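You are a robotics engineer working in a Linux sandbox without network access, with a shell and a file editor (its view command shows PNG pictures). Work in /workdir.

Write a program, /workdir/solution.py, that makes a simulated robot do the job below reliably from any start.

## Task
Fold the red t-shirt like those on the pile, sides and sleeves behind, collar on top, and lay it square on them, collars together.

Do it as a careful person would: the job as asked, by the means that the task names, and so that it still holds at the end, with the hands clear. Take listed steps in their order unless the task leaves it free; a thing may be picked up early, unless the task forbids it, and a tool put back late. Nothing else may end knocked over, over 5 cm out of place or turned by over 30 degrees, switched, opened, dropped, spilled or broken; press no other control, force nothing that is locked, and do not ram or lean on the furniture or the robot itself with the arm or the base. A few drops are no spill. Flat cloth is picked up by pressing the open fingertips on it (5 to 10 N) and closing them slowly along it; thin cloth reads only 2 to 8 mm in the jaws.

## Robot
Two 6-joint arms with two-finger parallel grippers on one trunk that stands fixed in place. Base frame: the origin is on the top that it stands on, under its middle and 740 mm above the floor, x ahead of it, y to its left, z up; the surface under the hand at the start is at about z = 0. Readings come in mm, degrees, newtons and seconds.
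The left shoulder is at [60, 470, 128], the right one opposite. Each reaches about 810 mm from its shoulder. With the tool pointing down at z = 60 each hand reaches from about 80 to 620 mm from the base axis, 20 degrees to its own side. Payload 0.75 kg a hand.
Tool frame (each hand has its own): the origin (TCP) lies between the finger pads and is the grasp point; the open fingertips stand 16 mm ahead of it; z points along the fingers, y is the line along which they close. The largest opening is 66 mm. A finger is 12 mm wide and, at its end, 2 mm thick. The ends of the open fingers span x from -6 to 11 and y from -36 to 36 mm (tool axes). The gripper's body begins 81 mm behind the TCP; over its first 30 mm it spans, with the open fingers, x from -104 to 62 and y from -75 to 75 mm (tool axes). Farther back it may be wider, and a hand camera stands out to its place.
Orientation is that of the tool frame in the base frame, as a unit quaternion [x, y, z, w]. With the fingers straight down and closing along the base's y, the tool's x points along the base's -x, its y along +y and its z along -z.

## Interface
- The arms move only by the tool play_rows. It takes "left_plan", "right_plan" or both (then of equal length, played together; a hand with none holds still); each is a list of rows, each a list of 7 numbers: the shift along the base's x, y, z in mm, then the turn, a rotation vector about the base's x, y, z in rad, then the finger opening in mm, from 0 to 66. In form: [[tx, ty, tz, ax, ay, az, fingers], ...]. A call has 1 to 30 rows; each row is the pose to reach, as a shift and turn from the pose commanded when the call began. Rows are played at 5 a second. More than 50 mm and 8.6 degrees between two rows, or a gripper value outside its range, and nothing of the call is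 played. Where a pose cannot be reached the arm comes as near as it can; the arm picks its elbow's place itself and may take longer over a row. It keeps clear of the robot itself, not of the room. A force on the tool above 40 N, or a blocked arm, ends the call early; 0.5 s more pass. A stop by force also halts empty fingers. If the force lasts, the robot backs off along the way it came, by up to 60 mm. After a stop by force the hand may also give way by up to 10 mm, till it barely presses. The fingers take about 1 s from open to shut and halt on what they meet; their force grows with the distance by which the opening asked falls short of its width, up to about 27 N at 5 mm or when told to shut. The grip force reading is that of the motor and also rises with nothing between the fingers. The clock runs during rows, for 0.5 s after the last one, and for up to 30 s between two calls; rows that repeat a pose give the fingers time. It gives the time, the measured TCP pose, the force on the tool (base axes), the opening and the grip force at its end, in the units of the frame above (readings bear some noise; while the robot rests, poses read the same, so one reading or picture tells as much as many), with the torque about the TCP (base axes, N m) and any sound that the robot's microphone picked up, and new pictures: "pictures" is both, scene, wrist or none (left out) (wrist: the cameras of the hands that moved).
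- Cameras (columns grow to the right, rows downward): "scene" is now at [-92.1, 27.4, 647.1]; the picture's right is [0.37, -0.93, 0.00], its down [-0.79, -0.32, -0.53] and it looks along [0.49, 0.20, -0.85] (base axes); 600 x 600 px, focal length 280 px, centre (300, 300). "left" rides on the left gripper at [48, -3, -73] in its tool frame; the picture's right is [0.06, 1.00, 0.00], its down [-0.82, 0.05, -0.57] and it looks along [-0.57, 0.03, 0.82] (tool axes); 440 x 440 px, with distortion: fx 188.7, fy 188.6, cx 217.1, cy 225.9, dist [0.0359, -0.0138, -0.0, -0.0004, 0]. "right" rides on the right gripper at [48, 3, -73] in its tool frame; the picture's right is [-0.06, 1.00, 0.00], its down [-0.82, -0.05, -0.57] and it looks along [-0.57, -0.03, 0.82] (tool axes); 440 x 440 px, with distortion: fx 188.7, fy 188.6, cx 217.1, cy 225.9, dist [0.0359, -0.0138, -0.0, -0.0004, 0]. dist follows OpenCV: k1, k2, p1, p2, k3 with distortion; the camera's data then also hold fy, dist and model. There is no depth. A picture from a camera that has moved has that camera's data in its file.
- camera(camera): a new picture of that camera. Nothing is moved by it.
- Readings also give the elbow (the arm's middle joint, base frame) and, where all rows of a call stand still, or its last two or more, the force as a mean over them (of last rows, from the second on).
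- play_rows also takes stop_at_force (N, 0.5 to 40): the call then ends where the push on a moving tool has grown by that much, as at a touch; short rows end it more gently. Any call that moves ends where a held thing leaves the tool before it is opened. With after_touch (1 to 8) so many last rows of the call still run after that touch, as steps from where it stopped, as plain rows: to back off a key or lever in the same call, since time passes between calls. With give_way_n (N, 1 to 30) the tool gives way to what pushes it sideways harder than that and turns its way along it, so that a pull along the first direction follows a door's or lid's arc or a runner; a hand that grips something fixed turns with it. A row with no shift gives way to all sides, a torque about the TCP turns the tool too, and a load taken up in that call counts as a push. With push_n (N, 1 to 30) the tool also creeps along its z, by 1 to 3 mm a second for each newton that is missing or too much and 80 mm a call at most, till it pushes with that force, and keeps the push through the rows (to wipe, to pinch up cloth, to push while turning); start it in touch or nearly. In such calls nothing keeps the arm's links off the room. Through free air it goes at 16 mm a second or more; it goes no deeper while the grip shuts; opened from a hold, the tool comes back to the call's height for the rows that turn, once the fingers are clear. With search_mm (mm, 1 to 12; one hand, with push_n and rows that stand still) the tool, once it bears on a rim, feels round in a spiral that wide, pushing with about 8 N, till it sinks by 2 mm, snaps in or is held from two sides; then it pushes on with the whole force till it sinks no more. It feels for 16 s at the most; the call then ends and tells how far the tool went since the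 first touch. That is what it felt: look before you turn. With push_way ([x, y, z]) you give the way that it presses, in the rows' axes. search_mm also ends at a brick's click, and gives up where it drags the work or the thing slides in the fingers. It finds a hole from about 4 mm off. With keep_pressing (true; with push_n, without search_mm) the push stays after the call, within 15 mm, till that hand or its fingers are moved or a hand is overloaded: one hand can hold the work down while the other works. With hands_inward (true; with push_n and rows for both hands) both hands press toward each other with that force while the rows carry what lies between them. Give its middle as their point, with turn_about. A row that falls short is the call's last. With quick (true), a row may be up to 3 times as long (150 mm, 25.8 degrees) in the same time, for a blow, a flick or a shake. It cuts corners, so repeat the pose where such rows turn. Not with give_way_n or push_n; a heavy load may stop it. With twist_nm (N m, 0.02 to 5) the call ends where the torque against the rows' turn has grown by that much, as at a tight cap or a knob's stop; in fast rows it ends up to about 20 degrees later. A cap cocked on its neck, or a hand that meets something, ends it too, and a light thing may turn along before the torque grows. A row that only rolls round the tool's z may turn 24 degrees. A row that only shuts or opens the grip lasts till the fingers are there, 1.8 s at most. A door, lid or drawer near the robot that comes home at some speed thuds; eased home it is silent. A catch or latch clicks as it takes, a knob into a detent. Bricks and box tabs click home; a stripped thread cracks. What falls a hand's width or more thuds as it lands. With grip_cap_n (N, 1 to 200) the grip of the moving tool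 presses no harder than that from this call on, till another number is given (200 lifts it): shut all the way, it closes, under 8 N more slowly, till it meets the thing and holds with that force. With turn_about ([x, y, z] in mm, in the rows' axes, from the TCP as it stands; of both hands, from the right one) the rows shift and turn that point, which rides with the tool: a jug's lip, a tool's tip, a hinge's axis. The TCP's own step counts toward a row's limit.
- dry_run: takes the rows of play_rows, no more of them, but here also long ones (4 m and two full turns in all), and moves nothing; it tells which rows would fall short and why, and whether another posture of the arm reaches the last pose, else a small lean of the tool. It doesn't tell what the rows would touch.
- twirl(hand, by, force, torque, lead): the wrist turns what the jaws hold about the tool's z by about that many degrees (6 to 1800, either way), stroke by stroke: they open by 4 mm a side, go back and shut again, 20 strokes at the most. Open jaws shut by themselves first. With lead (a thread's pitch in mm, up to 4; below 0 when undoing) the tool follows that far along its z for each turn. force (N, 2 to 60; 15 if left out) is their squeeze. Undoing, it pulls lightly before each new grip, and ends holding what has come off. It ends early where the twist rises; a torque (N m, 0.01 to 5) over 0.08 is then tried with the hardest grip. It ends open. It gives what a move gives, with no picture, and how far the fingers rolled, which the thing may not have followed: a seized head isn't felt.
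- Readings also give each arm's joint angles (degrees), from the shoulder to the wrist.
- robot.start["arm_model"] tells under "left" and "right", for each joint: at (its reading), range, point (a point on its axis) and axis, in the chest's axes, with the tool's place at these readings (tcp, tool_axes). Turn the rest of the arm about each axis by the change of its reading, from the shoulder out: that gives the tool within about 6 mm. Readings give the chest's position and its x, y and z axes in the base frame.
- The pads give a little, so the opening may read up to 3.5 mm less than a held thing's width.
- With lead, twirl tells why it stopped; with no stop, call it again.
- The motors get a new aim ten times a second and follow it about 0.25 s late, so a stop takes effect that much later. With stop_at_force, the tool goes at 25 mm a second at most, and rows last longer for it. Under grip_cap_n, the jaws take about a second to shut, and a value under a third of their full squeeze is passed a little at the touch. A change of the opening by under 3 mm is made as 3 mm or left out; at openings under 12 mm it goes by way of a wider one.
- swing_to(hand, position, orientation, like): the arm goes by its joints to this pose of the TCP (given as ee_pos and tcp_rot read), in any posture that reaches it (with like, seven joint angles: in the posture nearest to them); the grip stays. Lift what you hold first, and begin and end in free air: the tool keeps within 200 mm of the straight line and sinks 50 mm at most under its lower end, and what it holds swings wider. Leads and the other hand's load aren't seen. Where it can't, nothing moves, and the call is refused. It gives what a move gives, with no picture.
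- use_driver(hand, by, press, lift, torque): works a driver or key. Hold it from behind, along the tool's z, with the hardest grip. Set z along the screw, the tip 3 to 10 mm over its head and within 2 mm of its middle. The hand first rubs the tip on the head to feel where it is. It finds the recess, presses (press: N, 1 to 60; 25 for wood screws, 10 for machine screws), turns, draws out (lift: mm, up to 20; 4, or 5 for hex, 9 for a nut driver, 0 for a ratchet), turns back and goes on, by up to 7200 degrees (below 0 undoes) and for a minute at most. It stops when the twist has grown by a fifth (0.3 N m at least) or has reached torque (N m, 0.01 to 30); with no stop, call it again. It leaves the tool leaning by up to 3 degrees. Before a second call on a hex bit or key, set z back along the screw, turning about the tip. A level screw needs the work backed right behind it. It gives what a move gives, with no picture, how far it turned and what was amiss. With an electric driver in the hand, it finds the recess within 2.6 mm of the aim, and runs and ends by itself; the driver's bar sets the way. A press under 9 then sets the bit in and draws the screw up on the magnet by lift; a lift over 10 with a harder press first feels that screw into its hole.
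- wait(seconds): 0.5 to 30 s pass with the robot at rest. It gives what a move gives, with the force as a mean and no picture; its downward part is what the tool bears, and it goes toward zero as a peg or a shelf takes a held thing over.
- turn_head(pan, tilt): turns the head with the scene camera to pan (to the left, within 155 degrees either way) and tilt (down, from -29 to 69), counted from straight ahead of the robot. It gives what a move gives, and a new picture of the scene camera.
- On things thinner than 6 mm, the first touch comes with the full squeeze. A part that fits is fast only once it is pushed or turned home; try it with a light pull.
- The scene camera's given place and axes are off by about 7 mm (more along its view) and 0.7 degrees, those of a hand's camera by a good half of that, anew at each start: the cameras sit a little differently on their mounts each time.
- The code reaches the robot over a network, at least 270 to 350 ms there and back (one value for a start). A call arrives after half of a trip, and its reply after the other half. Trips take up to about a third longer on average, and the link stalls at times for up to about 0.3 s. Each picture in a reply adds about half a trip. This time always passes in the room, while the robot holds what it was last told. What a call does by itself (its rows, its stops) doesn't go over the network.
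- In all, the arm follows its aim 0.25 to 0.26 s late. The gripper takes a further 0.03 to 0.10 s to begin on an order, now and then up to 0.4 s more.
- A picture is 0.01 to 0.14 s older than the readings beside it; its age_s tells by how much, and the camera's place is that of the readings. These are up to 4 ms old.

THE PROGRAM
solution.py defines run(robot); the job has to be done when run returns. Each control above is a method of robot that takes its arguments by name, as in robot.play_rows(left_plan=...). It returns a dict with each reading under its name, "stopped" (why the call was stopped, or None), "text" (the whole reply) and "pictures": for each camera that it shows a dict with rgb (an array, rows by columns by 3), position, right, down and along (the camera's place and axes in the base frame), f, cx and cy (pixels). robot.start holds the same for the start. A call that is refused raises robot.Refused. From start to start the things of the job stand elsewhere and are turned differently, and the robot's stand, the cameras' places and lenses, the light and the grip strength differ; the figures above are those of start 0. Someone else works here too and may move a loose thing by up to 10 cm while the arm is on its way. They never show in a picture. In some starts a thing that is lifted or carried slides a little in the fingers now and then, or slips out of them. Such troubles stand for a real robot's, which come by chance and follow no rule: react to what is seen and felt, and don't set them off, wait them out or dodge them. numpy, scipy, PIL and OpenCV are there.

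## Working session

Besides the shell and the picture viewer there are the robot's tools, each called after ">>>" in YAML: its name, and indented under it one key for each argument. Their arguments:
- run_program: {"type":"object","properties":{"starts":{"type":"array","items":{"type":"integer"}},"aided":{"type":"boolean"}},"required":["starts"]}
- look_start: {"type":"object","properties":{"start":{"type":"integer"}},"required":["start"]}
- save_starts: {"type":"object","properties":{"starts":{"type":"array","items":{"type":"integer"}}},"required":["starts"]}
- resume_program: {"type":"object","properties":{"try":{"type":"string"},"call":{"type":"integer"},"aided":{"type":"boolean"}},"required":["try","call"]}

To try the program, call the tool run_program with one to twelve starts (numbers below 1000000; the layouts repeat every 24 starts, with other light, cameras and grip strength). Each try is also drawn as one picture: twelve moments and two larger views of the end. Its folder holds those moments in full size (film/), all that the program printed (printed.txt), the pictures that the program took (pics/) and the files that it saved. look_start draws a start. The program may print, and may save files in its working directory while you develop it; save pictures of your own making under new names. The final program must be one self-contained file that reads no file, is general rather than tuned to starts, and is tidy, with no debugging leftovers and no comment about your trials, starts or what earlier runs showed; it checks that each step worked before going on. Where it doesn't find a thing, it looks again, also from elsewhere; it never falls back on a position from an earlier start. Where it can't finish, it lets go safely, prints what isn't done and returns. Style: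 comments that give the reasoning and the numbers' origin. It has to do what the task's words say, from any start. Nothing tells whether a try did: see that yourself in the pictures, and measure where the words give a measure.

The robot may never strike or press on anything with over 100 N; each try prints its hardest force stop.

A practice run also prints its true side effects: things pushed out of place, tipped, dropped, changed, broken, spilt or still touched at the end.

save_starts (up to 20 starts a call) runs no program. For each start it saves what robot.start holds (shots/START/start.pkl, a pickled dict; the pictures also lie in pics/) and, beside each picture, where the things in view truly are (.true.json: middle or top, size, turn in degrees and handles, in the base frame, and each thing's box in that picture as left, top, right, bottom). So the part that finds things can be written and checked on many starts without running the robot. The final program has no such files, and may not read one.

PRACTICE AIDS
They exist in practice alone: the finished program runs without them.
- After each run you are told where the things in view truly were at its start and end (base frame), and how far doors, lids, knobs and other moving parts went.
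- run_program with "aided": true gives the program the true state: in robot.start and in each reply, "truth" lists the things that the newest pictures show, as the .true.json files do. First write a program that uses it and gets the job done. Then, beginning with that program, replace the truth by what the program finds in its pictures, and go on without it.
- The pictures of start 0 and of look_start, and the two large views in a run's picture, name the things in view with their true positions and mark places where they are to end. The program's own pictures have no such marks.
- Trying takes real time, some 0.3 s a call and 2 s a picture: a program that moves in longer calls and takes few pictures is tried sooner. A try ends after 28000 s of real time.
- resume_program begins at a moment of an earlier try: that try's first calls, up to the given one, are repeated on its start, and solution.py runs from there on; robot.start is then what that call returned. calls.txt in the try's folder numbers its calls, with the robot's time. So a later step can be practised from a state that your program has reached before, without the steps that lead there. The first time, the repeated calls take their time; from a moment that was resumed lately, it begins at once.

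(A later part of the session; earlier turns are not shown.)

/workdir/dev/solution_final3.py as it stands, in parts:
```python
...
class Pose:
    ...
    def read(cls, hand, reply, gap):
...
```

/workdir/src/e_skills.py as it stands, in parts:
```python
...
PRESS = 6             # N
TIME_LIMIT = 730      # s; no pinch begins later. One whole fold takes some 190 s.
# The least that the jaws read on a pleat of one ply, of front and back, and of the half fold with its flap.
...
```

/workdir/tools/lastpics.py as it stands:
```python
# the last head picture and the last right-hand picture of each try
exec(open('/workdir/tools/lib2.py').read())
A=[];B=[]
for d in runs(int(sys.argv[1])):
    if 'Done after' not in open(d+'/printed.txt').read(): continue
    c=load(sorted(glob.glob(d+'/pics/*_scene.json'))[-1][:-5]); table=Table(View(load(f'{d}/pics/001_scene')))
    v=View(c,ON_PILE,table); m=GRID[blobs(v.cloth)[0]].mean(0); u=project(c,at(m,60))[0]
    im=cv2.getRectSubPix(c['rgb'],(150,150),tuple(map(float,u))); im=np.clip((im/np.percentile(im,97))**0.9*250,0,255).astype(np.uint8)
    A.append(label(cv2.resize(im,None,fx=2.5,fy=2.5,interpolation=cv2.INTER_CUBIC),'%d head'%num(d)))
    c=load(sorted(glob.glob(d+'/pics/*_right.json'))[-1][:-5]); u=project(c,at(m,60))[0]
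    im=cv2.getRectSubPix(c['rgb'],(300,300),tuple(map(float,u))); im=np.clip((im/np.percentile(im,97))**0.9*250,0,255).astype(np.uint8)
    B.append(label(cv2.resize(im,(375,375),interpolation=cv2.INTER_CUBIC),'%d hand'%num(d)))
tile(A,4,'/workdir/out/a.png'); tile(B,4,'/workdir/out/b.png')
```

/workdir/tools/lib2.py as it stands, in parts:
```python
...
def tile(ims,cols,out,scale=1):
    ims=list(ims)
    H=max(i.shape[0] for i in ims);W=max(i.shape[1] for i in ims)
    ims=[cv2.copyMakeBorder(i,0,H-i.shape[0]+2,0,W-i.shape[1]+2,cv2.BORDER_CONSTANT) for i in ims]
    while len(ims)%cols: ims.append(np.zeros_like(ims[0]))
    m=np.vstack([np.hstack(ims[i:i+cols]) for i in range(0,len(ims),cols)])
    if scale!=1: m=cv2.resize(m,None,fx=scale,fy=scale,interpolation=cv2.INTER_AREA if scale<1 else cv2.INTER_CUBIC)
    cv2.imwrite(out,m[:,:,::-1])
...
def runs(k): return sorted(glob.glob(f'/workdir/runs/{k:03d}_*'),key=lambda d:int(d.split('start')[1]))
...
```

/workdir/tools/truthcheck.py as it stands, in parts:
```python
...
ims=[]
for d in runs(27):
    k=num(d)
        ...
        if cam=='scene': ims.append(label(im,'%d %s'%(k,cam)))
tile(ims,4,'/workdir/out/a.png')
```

>>> run_program:
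  starts: [144,145,146,147,148,149,150,151,152,153,154,155]

```text
start 144: the program ran to its end; ended at 374 s after 114 calls; force stops 0; side effects: none; picture: runs/028_start144/film.png
truly, at the start (base frame, mm): red t-shirt middle [222.0, 184.0, 32.0], its own corners (two of the hem, then the upper outer ends) [[177.0, 192.0, 2.0], [220.0, 171.0, 1.0], [262.0, 101.0, 1.0], [225.0, 293.0, 4.0]], the middle of its top edge [276.0, 205.0, 2.0], 21% lying open; softener bottle middle [600.0, -510.0, 125.0], turned -98.0 degrees; laundry soap middle [610.0, -400.0, 18.0], turned -78.0 degrees; plastic bowl middle [540.0, 650.0, 48.0], turned -90.0 degrees; folded blue t-shirt middle [255.0, -141.0, 31.0], turned -99.0 degrees; folded green t-shirt middle [252.0, -154.0, 10.0], turned -101.0 degrees
truly, at the end (base frame, mm): red t-shirt middle [247.0, -133.0, 58.0], its own corners (two of the hem, then the upper outer ends) [[339.0, -77.0, 50.0], [313.0, -174.0, 53.0], [307.0, -75.0, 65.0], [277.0, -170.0, 53.0]], the middle of its top edge [357.0, -174.0, 43.0], 26% lying open; plastic bowl middle [540.0, 650.0, 48.0], turned -90.0 degrees; folded blue t-shirt middle [255.0, -141.0, 31.0], turned -99.0 degrees; folded green t-shirt middle [252.0, -154.0, 10.0], turned -101.0 degrees; softener bottle middle [600.0, -510.0, 125.0], turned -98.0 degrees; laundry soap middle [610.0, -400.0, 18.0], turned -78.0 degrees
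After 81 s: the collar did not come to lie open.
On the pile: edges off by 12 mm, size by 9 mm, collar by 18 mm and 5 degrees; sides straight within 7 mm.
Done after 374 s: the shirt lies folded on the pile.

start 145: the program ran to its end; ended at 428 s after 130 calls; force stops 0; side effects: none; picture: runs/028_start145/film.png
truly, at the start (base frame, mm): red t-shirt middle [90.0, 149.0, 32.0], its own corners (two of the hem, then the upper outer ends) [[44.0, 151.0, 2.0], [90.0, 135.0, 1.0], [141.0, 72.0, 1.0], [78.0, 257.0, 4.0]], the middle of its top edge [140.0, 176.0, 2.0], 21% lying open; softener bottle middle [550.0, -560.0, 125.0], turned -98.0 degrees; laundry soap middle [560.0, -450.0, 18.0], turned -78.0 degrees; plastic bowl middle [490.0, 600.0, 48.0], turned -90.0 degrees; folded blue t-shirt middle [118.0, -197.0, 31.0], turned -79.0 degrees; folded green t-shirt middle [120.0, -199.0, 10.0], turned -82.0 degrees
truly, at the end (base frame, mm): red t-shirt middle [110.0, -186.0, 56.0], its own corners (two of the hem, then the upper outer ends) [[184.0, -130.0, 50.0], [198.0, -204.0, 51.0], [183.0, -132.0, 54.0], [124.0, -176.0, 48.0]], the middle of its top edge [218.0, -157.0, 43.0], 26% lying open; plastic bowl middle [490.0, 600.0, 48.0], turned -90.0 degrees; folded blue t-shirt middle [118.0, -197.0, 31.0], turned -79.0 degrees; folded green t-shirt middle [120.0, -199.0, 10.0], turned -82.0 degrees; softener bottle middle [550.0, -560.0, 125.0], turned -98.0 degrees; laundry soap middle [560.0, -450.0, 18.0], turned -78.0 degrees
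After 120 s: the sides are not folded to the width of the pile.
On the pile: edges off by 9 mm, size by 6 mm, collar by 13 mm and 3 degrees; sides straight within 6 mm.
Done after 428 s: the shirt lies folded on the pile.

start 146: the program ran to its end; ended at 545 s after 170 calls; force stops 1, the hardest at 40 N; side effects: none; picture: runs/028_start146/film.png
truly, at the start (base frame, mm): red t-shirt middle [51.0, 211.0, 32.0], its own corners (two of the hem, then the upper outer ends) [[5.0, 208.0, 2.0], [52.0, 197.0, 1.0], [110.0, 141.0, 1.0], [26.0, 317.0, 4.0]], the middle of its top edge [97.0, 245.0, 2.0], 21% lying open; softener bottle middle [500.0, -510.0, 125.0], turned -98.0 degrees; laundry soap middle [510.0, -400.0, 18.0], turned -78.0 degrees; plastic bowl middle [440.0, 650.0, 48.0], turned -90.0 degrees; folded blue t-shirt middle [176.0, -184.0, 31.0], turned -64.0 degrees; folded green t-shirt middle [178.0, -194.0, 10.0], turned -67.0 degrees
truly, at the end (base frame, mm): red t-shirt middle [164.0, -173.0, 56.0], its own corners (two of the hem, then the upper outer ends) [[222.0, -108.0, 44.0], [235.0, -151.0, 45.0], [184.0, -87.0, 56.0], [183.0, -192.0, 56.0]], the middle of its top edge [270.0, -120.0, 42.0], 26% lying open; plastic bowl middle [440.0, 650.0, 48.0], turned -90.0 degrees; softener bottle middle [500.0, -510.0, 125.0], turned -98.0 degrees; folded blue t-shirt middle [176.0, -184.0, 31.0], turned -64.0 degrees; folded green t-shirt middle [178.0, -194.0, 10.0], turned -67.0 degrees; laundry soap middle [510.0, -400.0, 18.0], turned -78.0 degrees
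On the pile: edges off by 16 mm, size by 26 mm, collar by 17 mm and 1 degrees; sides straight within 8 mm.
After 242 s: the shirt is not the size of the others.
On the pile: edges off by 16 mm, size by 12 mm, collar by 4 mm and 2 degrees; sides straight within 8 mm.
Done after 544 s: the shirt lies folded on the pile.

start 147: the program ran to its end; ended at 180 s after 59 calls; force stops 0; side effects: none; picture: runs/028_start147/film.png
truly, at the start (base frame, mm): red t-shirt middle [169.0, 197.0, 32.0], its own corners (two of the hem, then the upper outer ends) [[124.0, 209.0, 2.0], [165.0, 183.0, 1.0], [200.0, 110.0, 1.0], [182.0, 305.0, 4.0]], the middle of its top edge [224.0, 212.0, 2.0], 21% lying open; softener bottle middle [600.0, -510.0, 125.0], turned -98.0 degrees; laundry soap middle [610.0, -400.0, 18.0], turned -78.0 degrees; plastic bowl middle [540.0, 650.0, 48.0], turned -90.0 degrees; folded blue t-shirt middle [182.0, -163.0, 31.0], turned -92.0 degrees; folded green t-shirt middle [180.0, -174.0, 10.0], turned -95.0 degrees
truly, at the end (base frame, mm): red t-shirt middle [174.0, -168.0, 58.0], its own corners (two of the hem, then the upper outer ends) [[236.0, -127.0, 43.0], [256.0, -207.0, 45.0], [255.0, -138.0, 43.0], [215.0, -207.0, 64.0]], the middle of its top edge [292.0, -157.0, 43.0], 28% lying open; folded blue t-shirt middle [182.0, -163.0, 31.0], turned -92.0 degrees; folded green t-shirt middle [180.0, -174.0, 10.0], turned -95.0 degrees; plastic bowl middle [540.0, 650.0, 48.0], turned -90.0 degrees; softener bottle middle [600.0, -510.0, 125.0], turned -98.0 degrees; laundry soap middle [610.0, -400.0, 18.0], turned -78.0 degrees
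On the pile: edges off by 8 mm, size by 8 mm, collar by 11 mm and 5 degrees; sides straight within 4 mm.
Done after 180 s: the shirt lies folded on the pile.

start 148: the program ran to its end; ended at 185 s after 59 calls; force stops 0; side effects: none; picture: runs/028_start148/film.png
truly, at the start (base frame, mm): red t-shirt middle [93.0, 211.0, 32.0], its own corners (two of the hem, then the upper outer ends) [[48.0, 223.0, 2.0], [89.0, 197.0, 1.0], [125.0, 125.0, 1.0], [105.0, 319.0, 4.0]], the middle of its top edge [148.0, 227.0, 2.0], 21% lying open; softener bottle middle [500.0, -510.0, 125.0], turned -98.0 degrees; laundry soap middle [510.0, -400.0, 18.0], turned -78.0 degrees; plastic bowl middle [440.0, 650.0, 48.0], turned -90.0 degrees; folded blue t-shirt middle [79.0, -213.0, 31.0], turned -97.0 degrees
truly, at the end (base frame, mm): red t-shirt middle [69.0, -214.0, 55.0], its own corners (two of the hem, then the upper outer ends) [[153.0, -212.0, 45.0], [143.0, -257.0, 47.0], [139.0, -160.0, 62.0], [81.0, -243.0, 52.0]], the middle of its top edge [191.0, -228.0, 43.0], 26% lying open; plastic bowl middle [440.0, 650.0, 48.0], turned -90.0 degrees; softener bottle middle [500.0, -510.0, 125.0], turned -98.0 degrees; folded blue t-shirt middle [79.0, -213.0, 31.0], turned -97.0 degrees; folded green t-shirt middle [76.0, -228.0, 10.0], turned -100.0 degrees; laundry soap middle [510.0, -400.0, 18.0], turned -78.0 degrees
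On the pile: edges off by 13 mm, size by 7 mm, collar by 13 mm and 3 degrees; sides straight within 7 mm.
Done after 185 s: the shirt lies folded on the pile.

start 149: the program ran to its end; ended at 507 s after 155 calls; force stops 0; side effects: none; picture: runs/028_start149/film.png
truly, at the start (base frame, mm): red t-shirt middle [141.0, 243.0, 32.0], its own corners (two of the hem, then the upper outer ends) [[100.0, 264.0, 2.0], [135.0, 230.0, 1.0], [153.0, 151.0, 1.0], [177.0, 345.0, 4.0]], the middle of its top edge [198.0, 246.0, 2.0], 21% lying open; softener bottle middle [550.0, -460.0, 125.0], turned -98.0 degrees; laundry soap middle [560.0, -350.0, 18.0], turned -78.0 degrees
truly, at the end (base frame, mm): red t-shirt middle [234.0, -70.0, 58.0], its own corners (two of the hem, then the upper outer ends) [[325.0, -42.0, 52.0], [298.0, -108.0, 44.0], [302.0, -37.0, 63.0], [255.0, -137.0, 56.0]], the middle of its top edge [335.0, -133.0, 42.0], 25% lying open; plastic bowl middle [490.0, 700.0, 48.0], turned -90.0 degrees; softener bottle middle [550.0, -460.0, 125.0], turned -98.0 degrees; laundry soap middle [560.0, -350.0, 18.0], turned -78.0 degrees; folded blue t-shirt middle [234.0, -85.0, 31.0], turned -114.0 degrees; folded green t-shirt middle [228.0, -86.0, 10.0], turned -117.0 degrees
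On the pile: edges off by 16 mm, size by 14 mm, collar by 22 mm and 5 degrees; sides straight within 6 mm.
After 177 s: the collar does not lie open in the middle.
After 296 s: the cloth slipped out.
On the pile: edges off by 20 mm, size by 22 mm, collar by 14 mm and 3 degrees; sides straight within 4 mm.
Done after 507 s: the shirt lies folded on the pile.

start 150: the program ran to its end; ended at 744 s after 229 calls; force stops 0; side effects: none; picture: runs/028_start150/film.png
truly, at the start (base frame, mm): red t-shirt middle [129.0, 221.0, 32.0], its own corners (two of the hem, then the upper outer ends) [[85.0, 237.0, 2.0], [124.0, 208.0, 1.0], [154.0, 133.0, 1.0], [149.0, 328.0, 4.0]], the middle of its top edge [185.0, 233.0, 2.0], 21% lying open; softener bottle middle [550.0, -510.0, 125.0], turned -98.0 degrees; laundry soap middle [560.0, -400.0, 18.0], turned -78.0 degrees; plastic bowl middle [490.0, 650.0, 48.0], turned -90.0 degrees; folded blue t-shirt middle [215.0, -131.0, 31.0], turned -76.0 degrees; folded green t-shirt middle [217.0, -133.0, 10.0], turned -78.0 degrees
truly, at the end (base frame, mm): red t-shirt middle [258.0, 57.0, 18.0], its own corners (two of the hem, then the upper outer ends) [[166.0, -15.0, 2.0], [231.0, -137.0, 43.0], [482.0, 9.0, 7.0], [99.0, 157.0, 10.0]], the middle of its top edge [332.0, 225.0, 2.0], 58% lying open; plastic bowl middle [490.0, 650.0, 48.0], turned -90.0 degrees; folded blue t-shirt middle [215.0, -131.0, 31.0], turned -76.0 degrees; softener bottle middle [550.0, -510.0, 125.0], turned -98.0 degrees; folded green t-shirt middle [217.0, -133.0, 10.0], turned -78.0 degrees; laundry soap middle [560.0, -400.0, 18.0], turned -78.0 degrees
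After 101 s: the first side is folded askew.
On the pile: edges off by 15 mm, size by 7 mm, collar by 22 mm and 11 degrees; sides straight within 8 mm.
After 316 s: the shirt does not lie square on the pile, and the collar does not lie open in the middle.
On the pile: edges off by 10 mm, size by 8 mm, collar by 26 mm and 6 degrees; sides straight within 11 mm.
After 646 s: something sticks out of the folded shirt, and the collar does not lie open in the middle.
After 683 s: the cloth slipped out.
After 739 s: the time is up.
Not done: the shirt does not lie neatly folded on the pile.

start 151: the program ran to its end; ended at 764 s after 227 calls; force stops 0; side effects: none; picture: runs/028_start151/film.png
truly, at the start (base frame, mm): red t-shirt middle [105.0, 160.0, 32.0], its own corners (two of the hem, then the upper outer ends) [[58.0, 159.0, 2.0], [105.0, 145.0, 1.0], [158.0, 85.0, 1.0], [87.0, 267.0, 4.0]], the middle of its top edge [153.0, 189.0, 2.0], 21% lying open; softener bottle middle [550.0, -560.0, 125.0], turned -98.0 degrees; laundry soap middle [560.0, -450.0, 18.0], turned -78.0 degrees; plastic bowl middle [490.0, 600.0, 48.0], turned -90.0 degrees
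truly, at the end (base frame, mm): red t-shirt middle [16.0, -239.0, 56.0], its own corners (two of the hem, then the upper outer ends) [[81.0, -163.0, 50.0], [102.0, -240.0, 43.0], [100.0, -213.0, 51.0], [41.0, -257.0, 50.0]], the middle of its top edge [137.0, -243.0, 43.0], 29% lying open; plastic bowl middle [490.0, 600.0, 48.0], turned -90.0 degrees; folded blue t-shirt middle [28.0, -253.0, 31.0], turned -88.0 degrees; folded green t-shirt middle [27.0, -260.0, 10.0], turned -90.0 degrees; softener bottle middle [550.0, -560.0, 125.0], turned -98.0 degrees; laundry soap middle [560.0, -450.0, 18.0], turned -78.0 degrees
On the pile: edges off by 7 mm, size by 9 mm, collar by 2 mm and 8 degrees; sides straight within 9 mm.
After 177 s: the collar does not lie open in the middle.
After 463 s: the collar did not come to lie open.
On the pile: edges off by 26 mm, size by 34 mm, collar by 5 mm and 2 degrees; sides straight within 8 mm.
After 761 s: the shirt does not lie square on the pile, and the shirt is not the size of the others.
Not done: the shirt does not lie neatly folded on the pile.

start 152: the program ran to its end; ended at 204 s after 65 calls; force stops 0; side effects: none; picture: runs/028_start152/film.png
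truly, at the start (base frame, mm): red t-shirt middle [74.0, 167.0, 32.0], its own corners (two of the hem, then the upper outer ends) [[28.0, 173.0, 2.0], [72.0, 153.0, 1.0], [117.0, 86.0, 1.0], [71.0, 276.0, 4.0]], the middle of its top edge [126.0, 190.0, 2.0], 21% lying open; softener bottle middle [550.0, -460.0, 125.0], turned -98.0 degrees; laundry soap middle [560.0, -350.0, 18.0], turned -78.0 degrees; plastic bowl middle [490.0, 700.0, 48.0], turned -90.0 degrees; folded blue t-shirt middle [134.0, -191.0, 31.0], turned -71.0 degrees; folded green t-shirt middle [137.0, -197.0, 10.0], turned -73.0 degrees
truly, at the end (base frame, mm): red t-shirt middle [118.0, -189.0, 60.0], its own corners (two of the hem, then the upper outer ends) [[185.0, -144.0, 45.0], [186.0, -174.0, 62.0], [165.0, -114.0, 64.0], [133.0, -174.0, 63.0]], the middle of its top edge [222.0, -142.0, 43.0], 24% lying open; folded blue t-shirt middle [134.0, -191.0, 31.0], turned -71.0 degrees; folded green t-shirt middle [137.0, -197.0, 10.0], turned -73.0 degrees; plastic bowl middle [490.0, 700.0, 48.0], turned -90.0 degrees; softener bottle middle [550.0, -460.0, 125.0], turned -98.0 degrees; laundry soap middle [560.0, -350.0, 18.0], turned -78.0 degrees
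On the pile: edges off by 13 mm, size by 20 mm, collar by 12 mm and 7 degrees; sides straight within 5 mm.
Done after 204 s: the shirt lies folded on the pile.

start 153: the program ran to its end; ended at 745 s after 217 calls; force stops 0; side effects: none; picture: runs/028_start153/film.png
truly, at the start (base frame, mm): red t-shirt middle [22.0, 209.0, 32.0], its own corners (two of the hem, then the upper outer ends) [[-20.0, 227.0, 2.0], [17.0, 196.0, 1.0], [41.0, 119.0, 1.0], [50.0, 314.0, 4.0]], the middle of its top edge [79.0, 216.0, 2.0], 21% lying open; softener bottle middle [500.0, -510.0, 125.0], turned -98.0 degrees; laundry soap middle [510.0, -400.0, 18.0], turned -78.0 degrees
truly, at the end (base frame, mm): red t-shirt middle [68.0, -188.0, 57.0], its own corners (two of the hem, then the upper outer ends) [[150.0, -171.0, 50.0], [138.0, -183.0, 53.0], [153.0, -144.0, 61.0], [108.0, -190.0, 54.0]], the middle of its top edge [184.0, -196.0, 43.0], 25% lying open; plastic bowl middle [440.0, 650.0, 48.0], turned -90.0 degrees; softener bottle middle [500.0, -510.0, 125.0], turned -98.0 degrees; folded blue t-shirt middle [86.0, -187.0, 31.0], turned -93.0 degrees; laundry soap middle [510.0, -400.0, 18.0], turned -78.0 degrees; folded green t-shirt middle [84.0, -198.0, 10.0], turned -95.0 degrees
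After 86 s: the first side is folded askew.
After 190 s: the first side is folded askew.
On the pile: edges off by 18 mm, size by 30 mm, collar by 10 mm and 6 degrees; sides straight within 9 mm.
After 518 s: the shirt is not the size of the others.
On the pile: edges off by 18 mm, size by 10 mm, collar by 10 mm and 2 degrees; sides straight within 7 mm.
Done after 745 s: the shirt lies folded on the pile.

start 154: the program ran to its end; ended at 0 s after 1 calls; force stops 0; side effects: none; picture: runs/028_start154/film.png
truly, at the start (base frame, mm): red t-shirt middle [144.0, 50.0, 32.0], its own corners (two of the hem, then the upper outer ends) [[98.0, 50.0, 2.0], [144.0, 36.0, 1.0], [198.0, -26.0, 1.0], [128.0, 157.0, 4.0]], the middle of its top edge [194.0, 79.0, 2.0], 21% lying open; softener bottle middle [550.0, -560.0, 125.0], turned -98.0 degrees; laundry soap middle [560.0, -450.0, 18.0], turned -78.0 degrees; plastic bowl middle [490.0, 600.0, 48.0], turned -90.0 degrees; folded blue t-shirt middle [70.0, -214.0, 31.0], turned -88.0 degrees
truly, at the end (base frame, mm): red t-shirt middle [144.0, 50.0, 32.0], its own corners (two of the hem, then the upper outer ends) [[98.0, 50.0, 2.0], [144.0, 36.0, 1.0], [198.0, -26.0, 1.0], [128.0, 157.0, 4.0]], the middle of its top edge [194.0, 79.0, 2.0], 21% lying open; softener bottle middle [550.0, -560.0, 125.0], turned -98.0 degrees; laundry soap middle [560.0, -450.0, 18.0], turned -78.0 degrees; plastic bowl middle [490.0, 600.0, 48.0], turned -90.0 degrees; folded blue t-shirt middle [70.0, -214.0, 31.0], turned -88.0 degrees
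Not done: the shirt is left as it lay (no such method).

start 155: the program ran to its end; ended at 452 s after 133 calls; force stops 0; side effects: none; picture: runs/028_start155/film.png
truly, at the start (base frame, mm): red t-shirt middle [174.0, 90.0, 32.0], its own corners (two of the hem, then the upper outer ends) [[128.0, 86.0, 2.0], [176.0, 76.0, 1.0], [234.0, 20.0, 1.0], [148.0, 195.0, 4.0]], the middle of its top edge [220.0, 124.0, 2.0], 21% lying open; softener bottle middle [600.0, -510.0, 125.0], turned -98.0 degrees; laundry soap middle [610.0, -400.0, 18.0], turned -78.0 degrees; plastic bowl middle [540.0, 650.0, 48.0], turned -90.0 degrees; folded blue t-shirt middle [78.0, -225.0, 31.0], turned -87.0 degrees; folded green t-shirt middle [79.0, -232.0, 10.0], turned -90.0 degrees
truly, at the end (base frame, mm): red t-shirt middle [68.0, -212.0, 56.0], its own corners (two of the hem, then the upper outer ends) [[152.0, -175.0, 45.0], [150.0, -244.0, 49.0], [132.0, -153.0, 65.0], [94.0, -247.0, 60.0]], the middle of its top edge [182.0, -221.0, 43.0], 26% lying open; folded blue t-shirt middle [79.0, -224.0, 31.0], turned -87.0 degrees; folded green t-shirt middle [80.0, -230.0, 10.0], turned -89.0 degrees; plastic bowl middle [540.0, 650.0, 48.0], turned -90.0 degrees; softener bottle middle [600.0, -510.0, 125.0], turned -98.0 degrees; laundry soap middle [610.0, -400.0, 18.0], turned -78.0 degrees
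On the pile: edges off by 17 mm, size by 13 mm, collar by 24 mm and 2 degrees; sides straight within 5 mm.
After 203 s: the collar does not lie open in the middle.
On the pile: edges off by 6 mm, size by 5 mm, collar by 4 mm and 1 degrees; sides straight within 4 mm.
Done after 452 s: the shirt lies folded on the pile.
```

```bash
cd /workdir && python3 tools/lastpics.py 28 && cp out/a.png out/c.png && python3 - <<'E'
s=open('tools/truthcheck.py').read()
import re
T="""T={144:([247,-133],[357,-174],[255,-141],-99),145:([110,-186],[218,-157],[118,-197],-79),146:([164,-173],[270,-120],[176,-184],-64),
147:([174,-168],[292,-157],[182,-163],-92),148:([69,-214],[191,-228],[79,-213],-97),149:([234,-70],[335,-133],[234,-85],-114),
152:([118,-189],[222,-142],[134,-191],-71),153:([68,-188],[184,-196],[86,-187],-93),155:([68,-212],[182,-221],[79,-224],-87)}
ims=[]"""
s=re.sub(r'T=\{.*?\}\nims=\[\]',T,s,flags=re.S).replace('runs(27)','runs(28)').replace('tile(ims,4','tile(ims,5')
open('tools/truthcheck28.py','w').write(s)
E
python3 tools/truthcheck28.py
```

```text
144 middle [ 9. -7.] neck (pile top edge at -114) [-106.   17.]
145 middle [  6. -12.] neck (pile top edge at -114) [-106.  -20.]
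146 middle [  6. -15.] neck (pile top edge at -114) [-113.  -16.]
147 middle [8. 5.] neck (pile top edge at -114) [-110.  -10.]
148 middle [10.  2.] neck (pile top edge at -114) [-113.    1.]
149 middle [  6. -14.] neck (pile top edge at -114) [-112.    3.]
152 middle [14. -7.] neck (pile top edge at -114) [-99. -18.]
153 middle [18.  2.] neck (pile top edge at -114) [-98.   4.]
155 middle [ 10. -13.] neck (pile top edge at -114) [-103.    2.]
```

View /workdir/out/a.png

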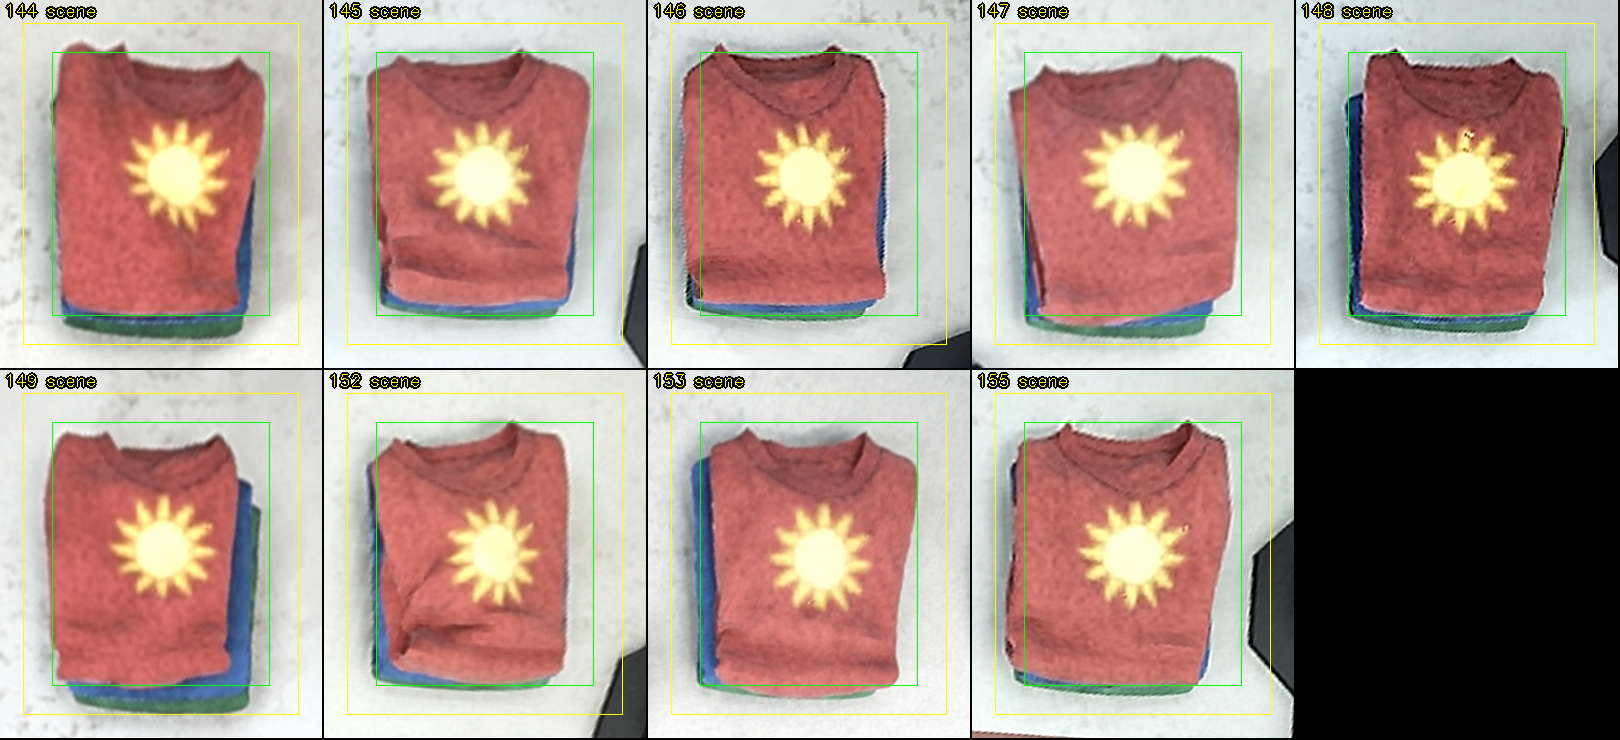

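View /workdir/out/b.png

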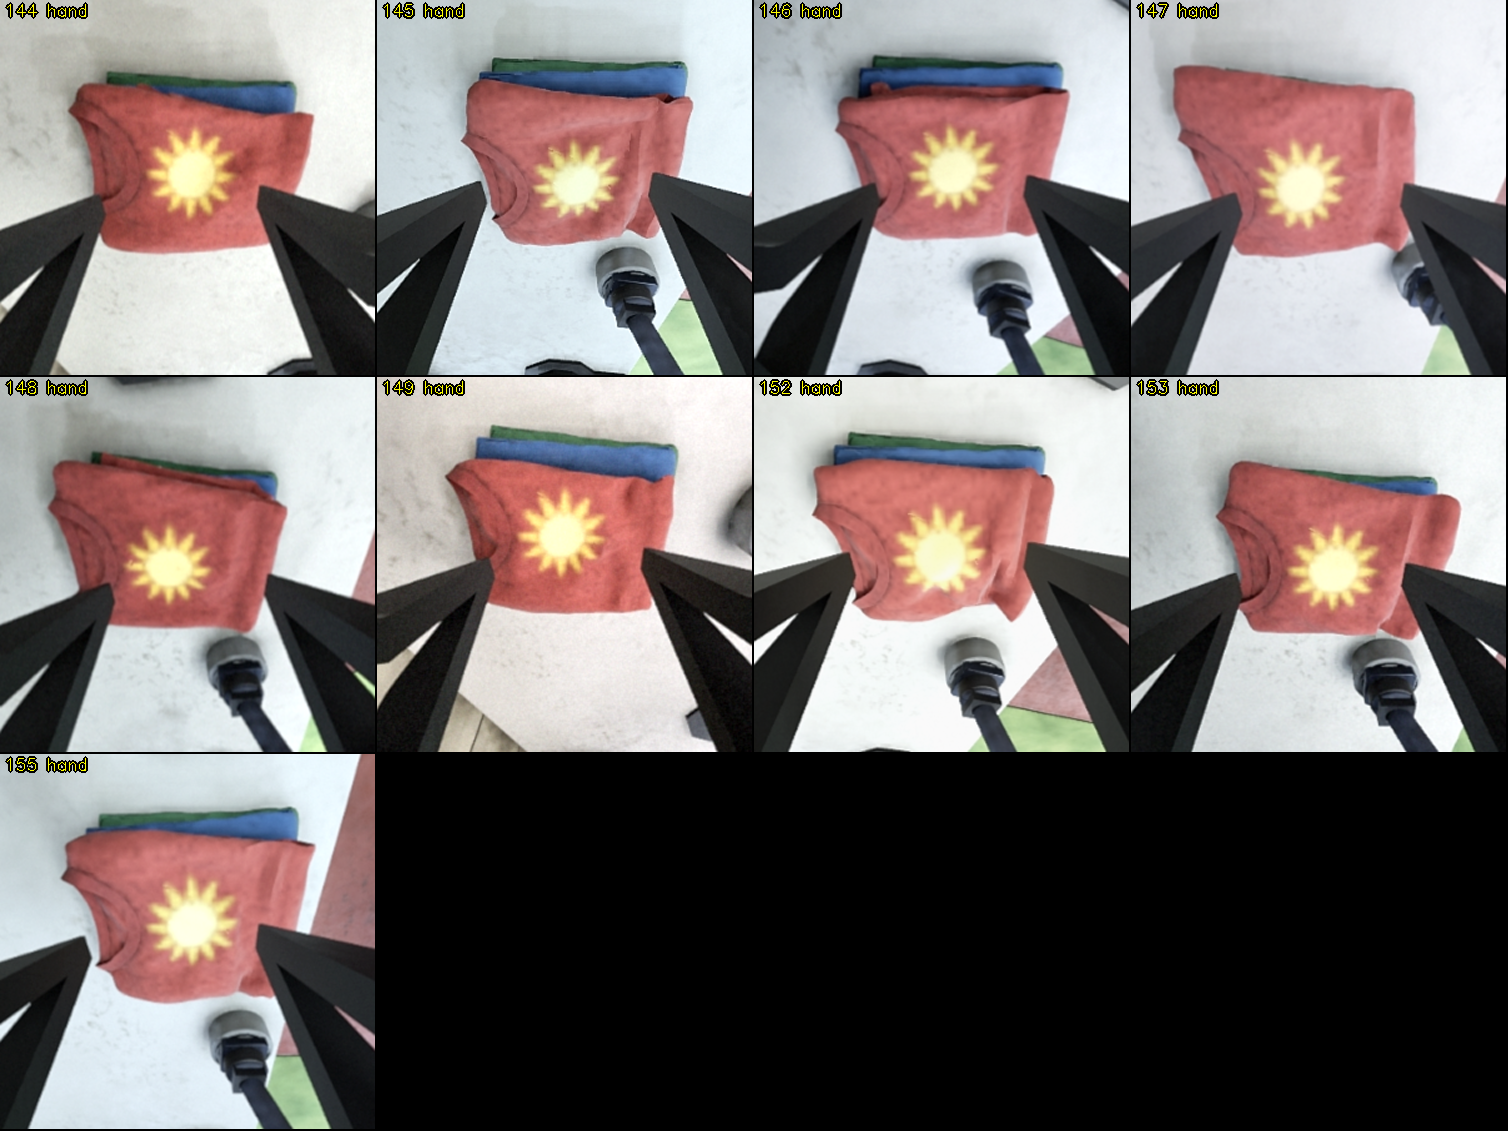

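```bash
cd /workdir && sed -i 's/^TIME_LIMIT = 730      #/TIME_LIMIT = 2000     #/' src/e_skills.py && python3 tools/final.py && diff dev/solution_final3.py solution.py; python3 -c "import solution; print('imports, limit', solution.TIME_LIMIT)"; cat runs/028_start154/calls.txt; cat runs/028_start154/pics/000_scene.json | head -c 300; echo
```

```text
1503 lines, longest 123
629c629
< TIME_LIMIT = 730      # s; no pinch begins later. One whole fold takes some 190 s.
---
> TIME_LIMIT = 2000     # s; no pinch begins later. One whole fold takes some 190 s.
imports, limit 2000
{"position": [-4105.3, -6.7, 1397.4], "right": [-0.5098, -0.8603, 0.0], "down": [-0.2702, 0.1601, -0.9494], "along": [0.8168, -0.484, -0.314], "f": 342.4, "cx": 300.0, "cy": 300.0, "age_s": 0.109}
cat: runs/028_start154/calls.txt: No such file or directory
```

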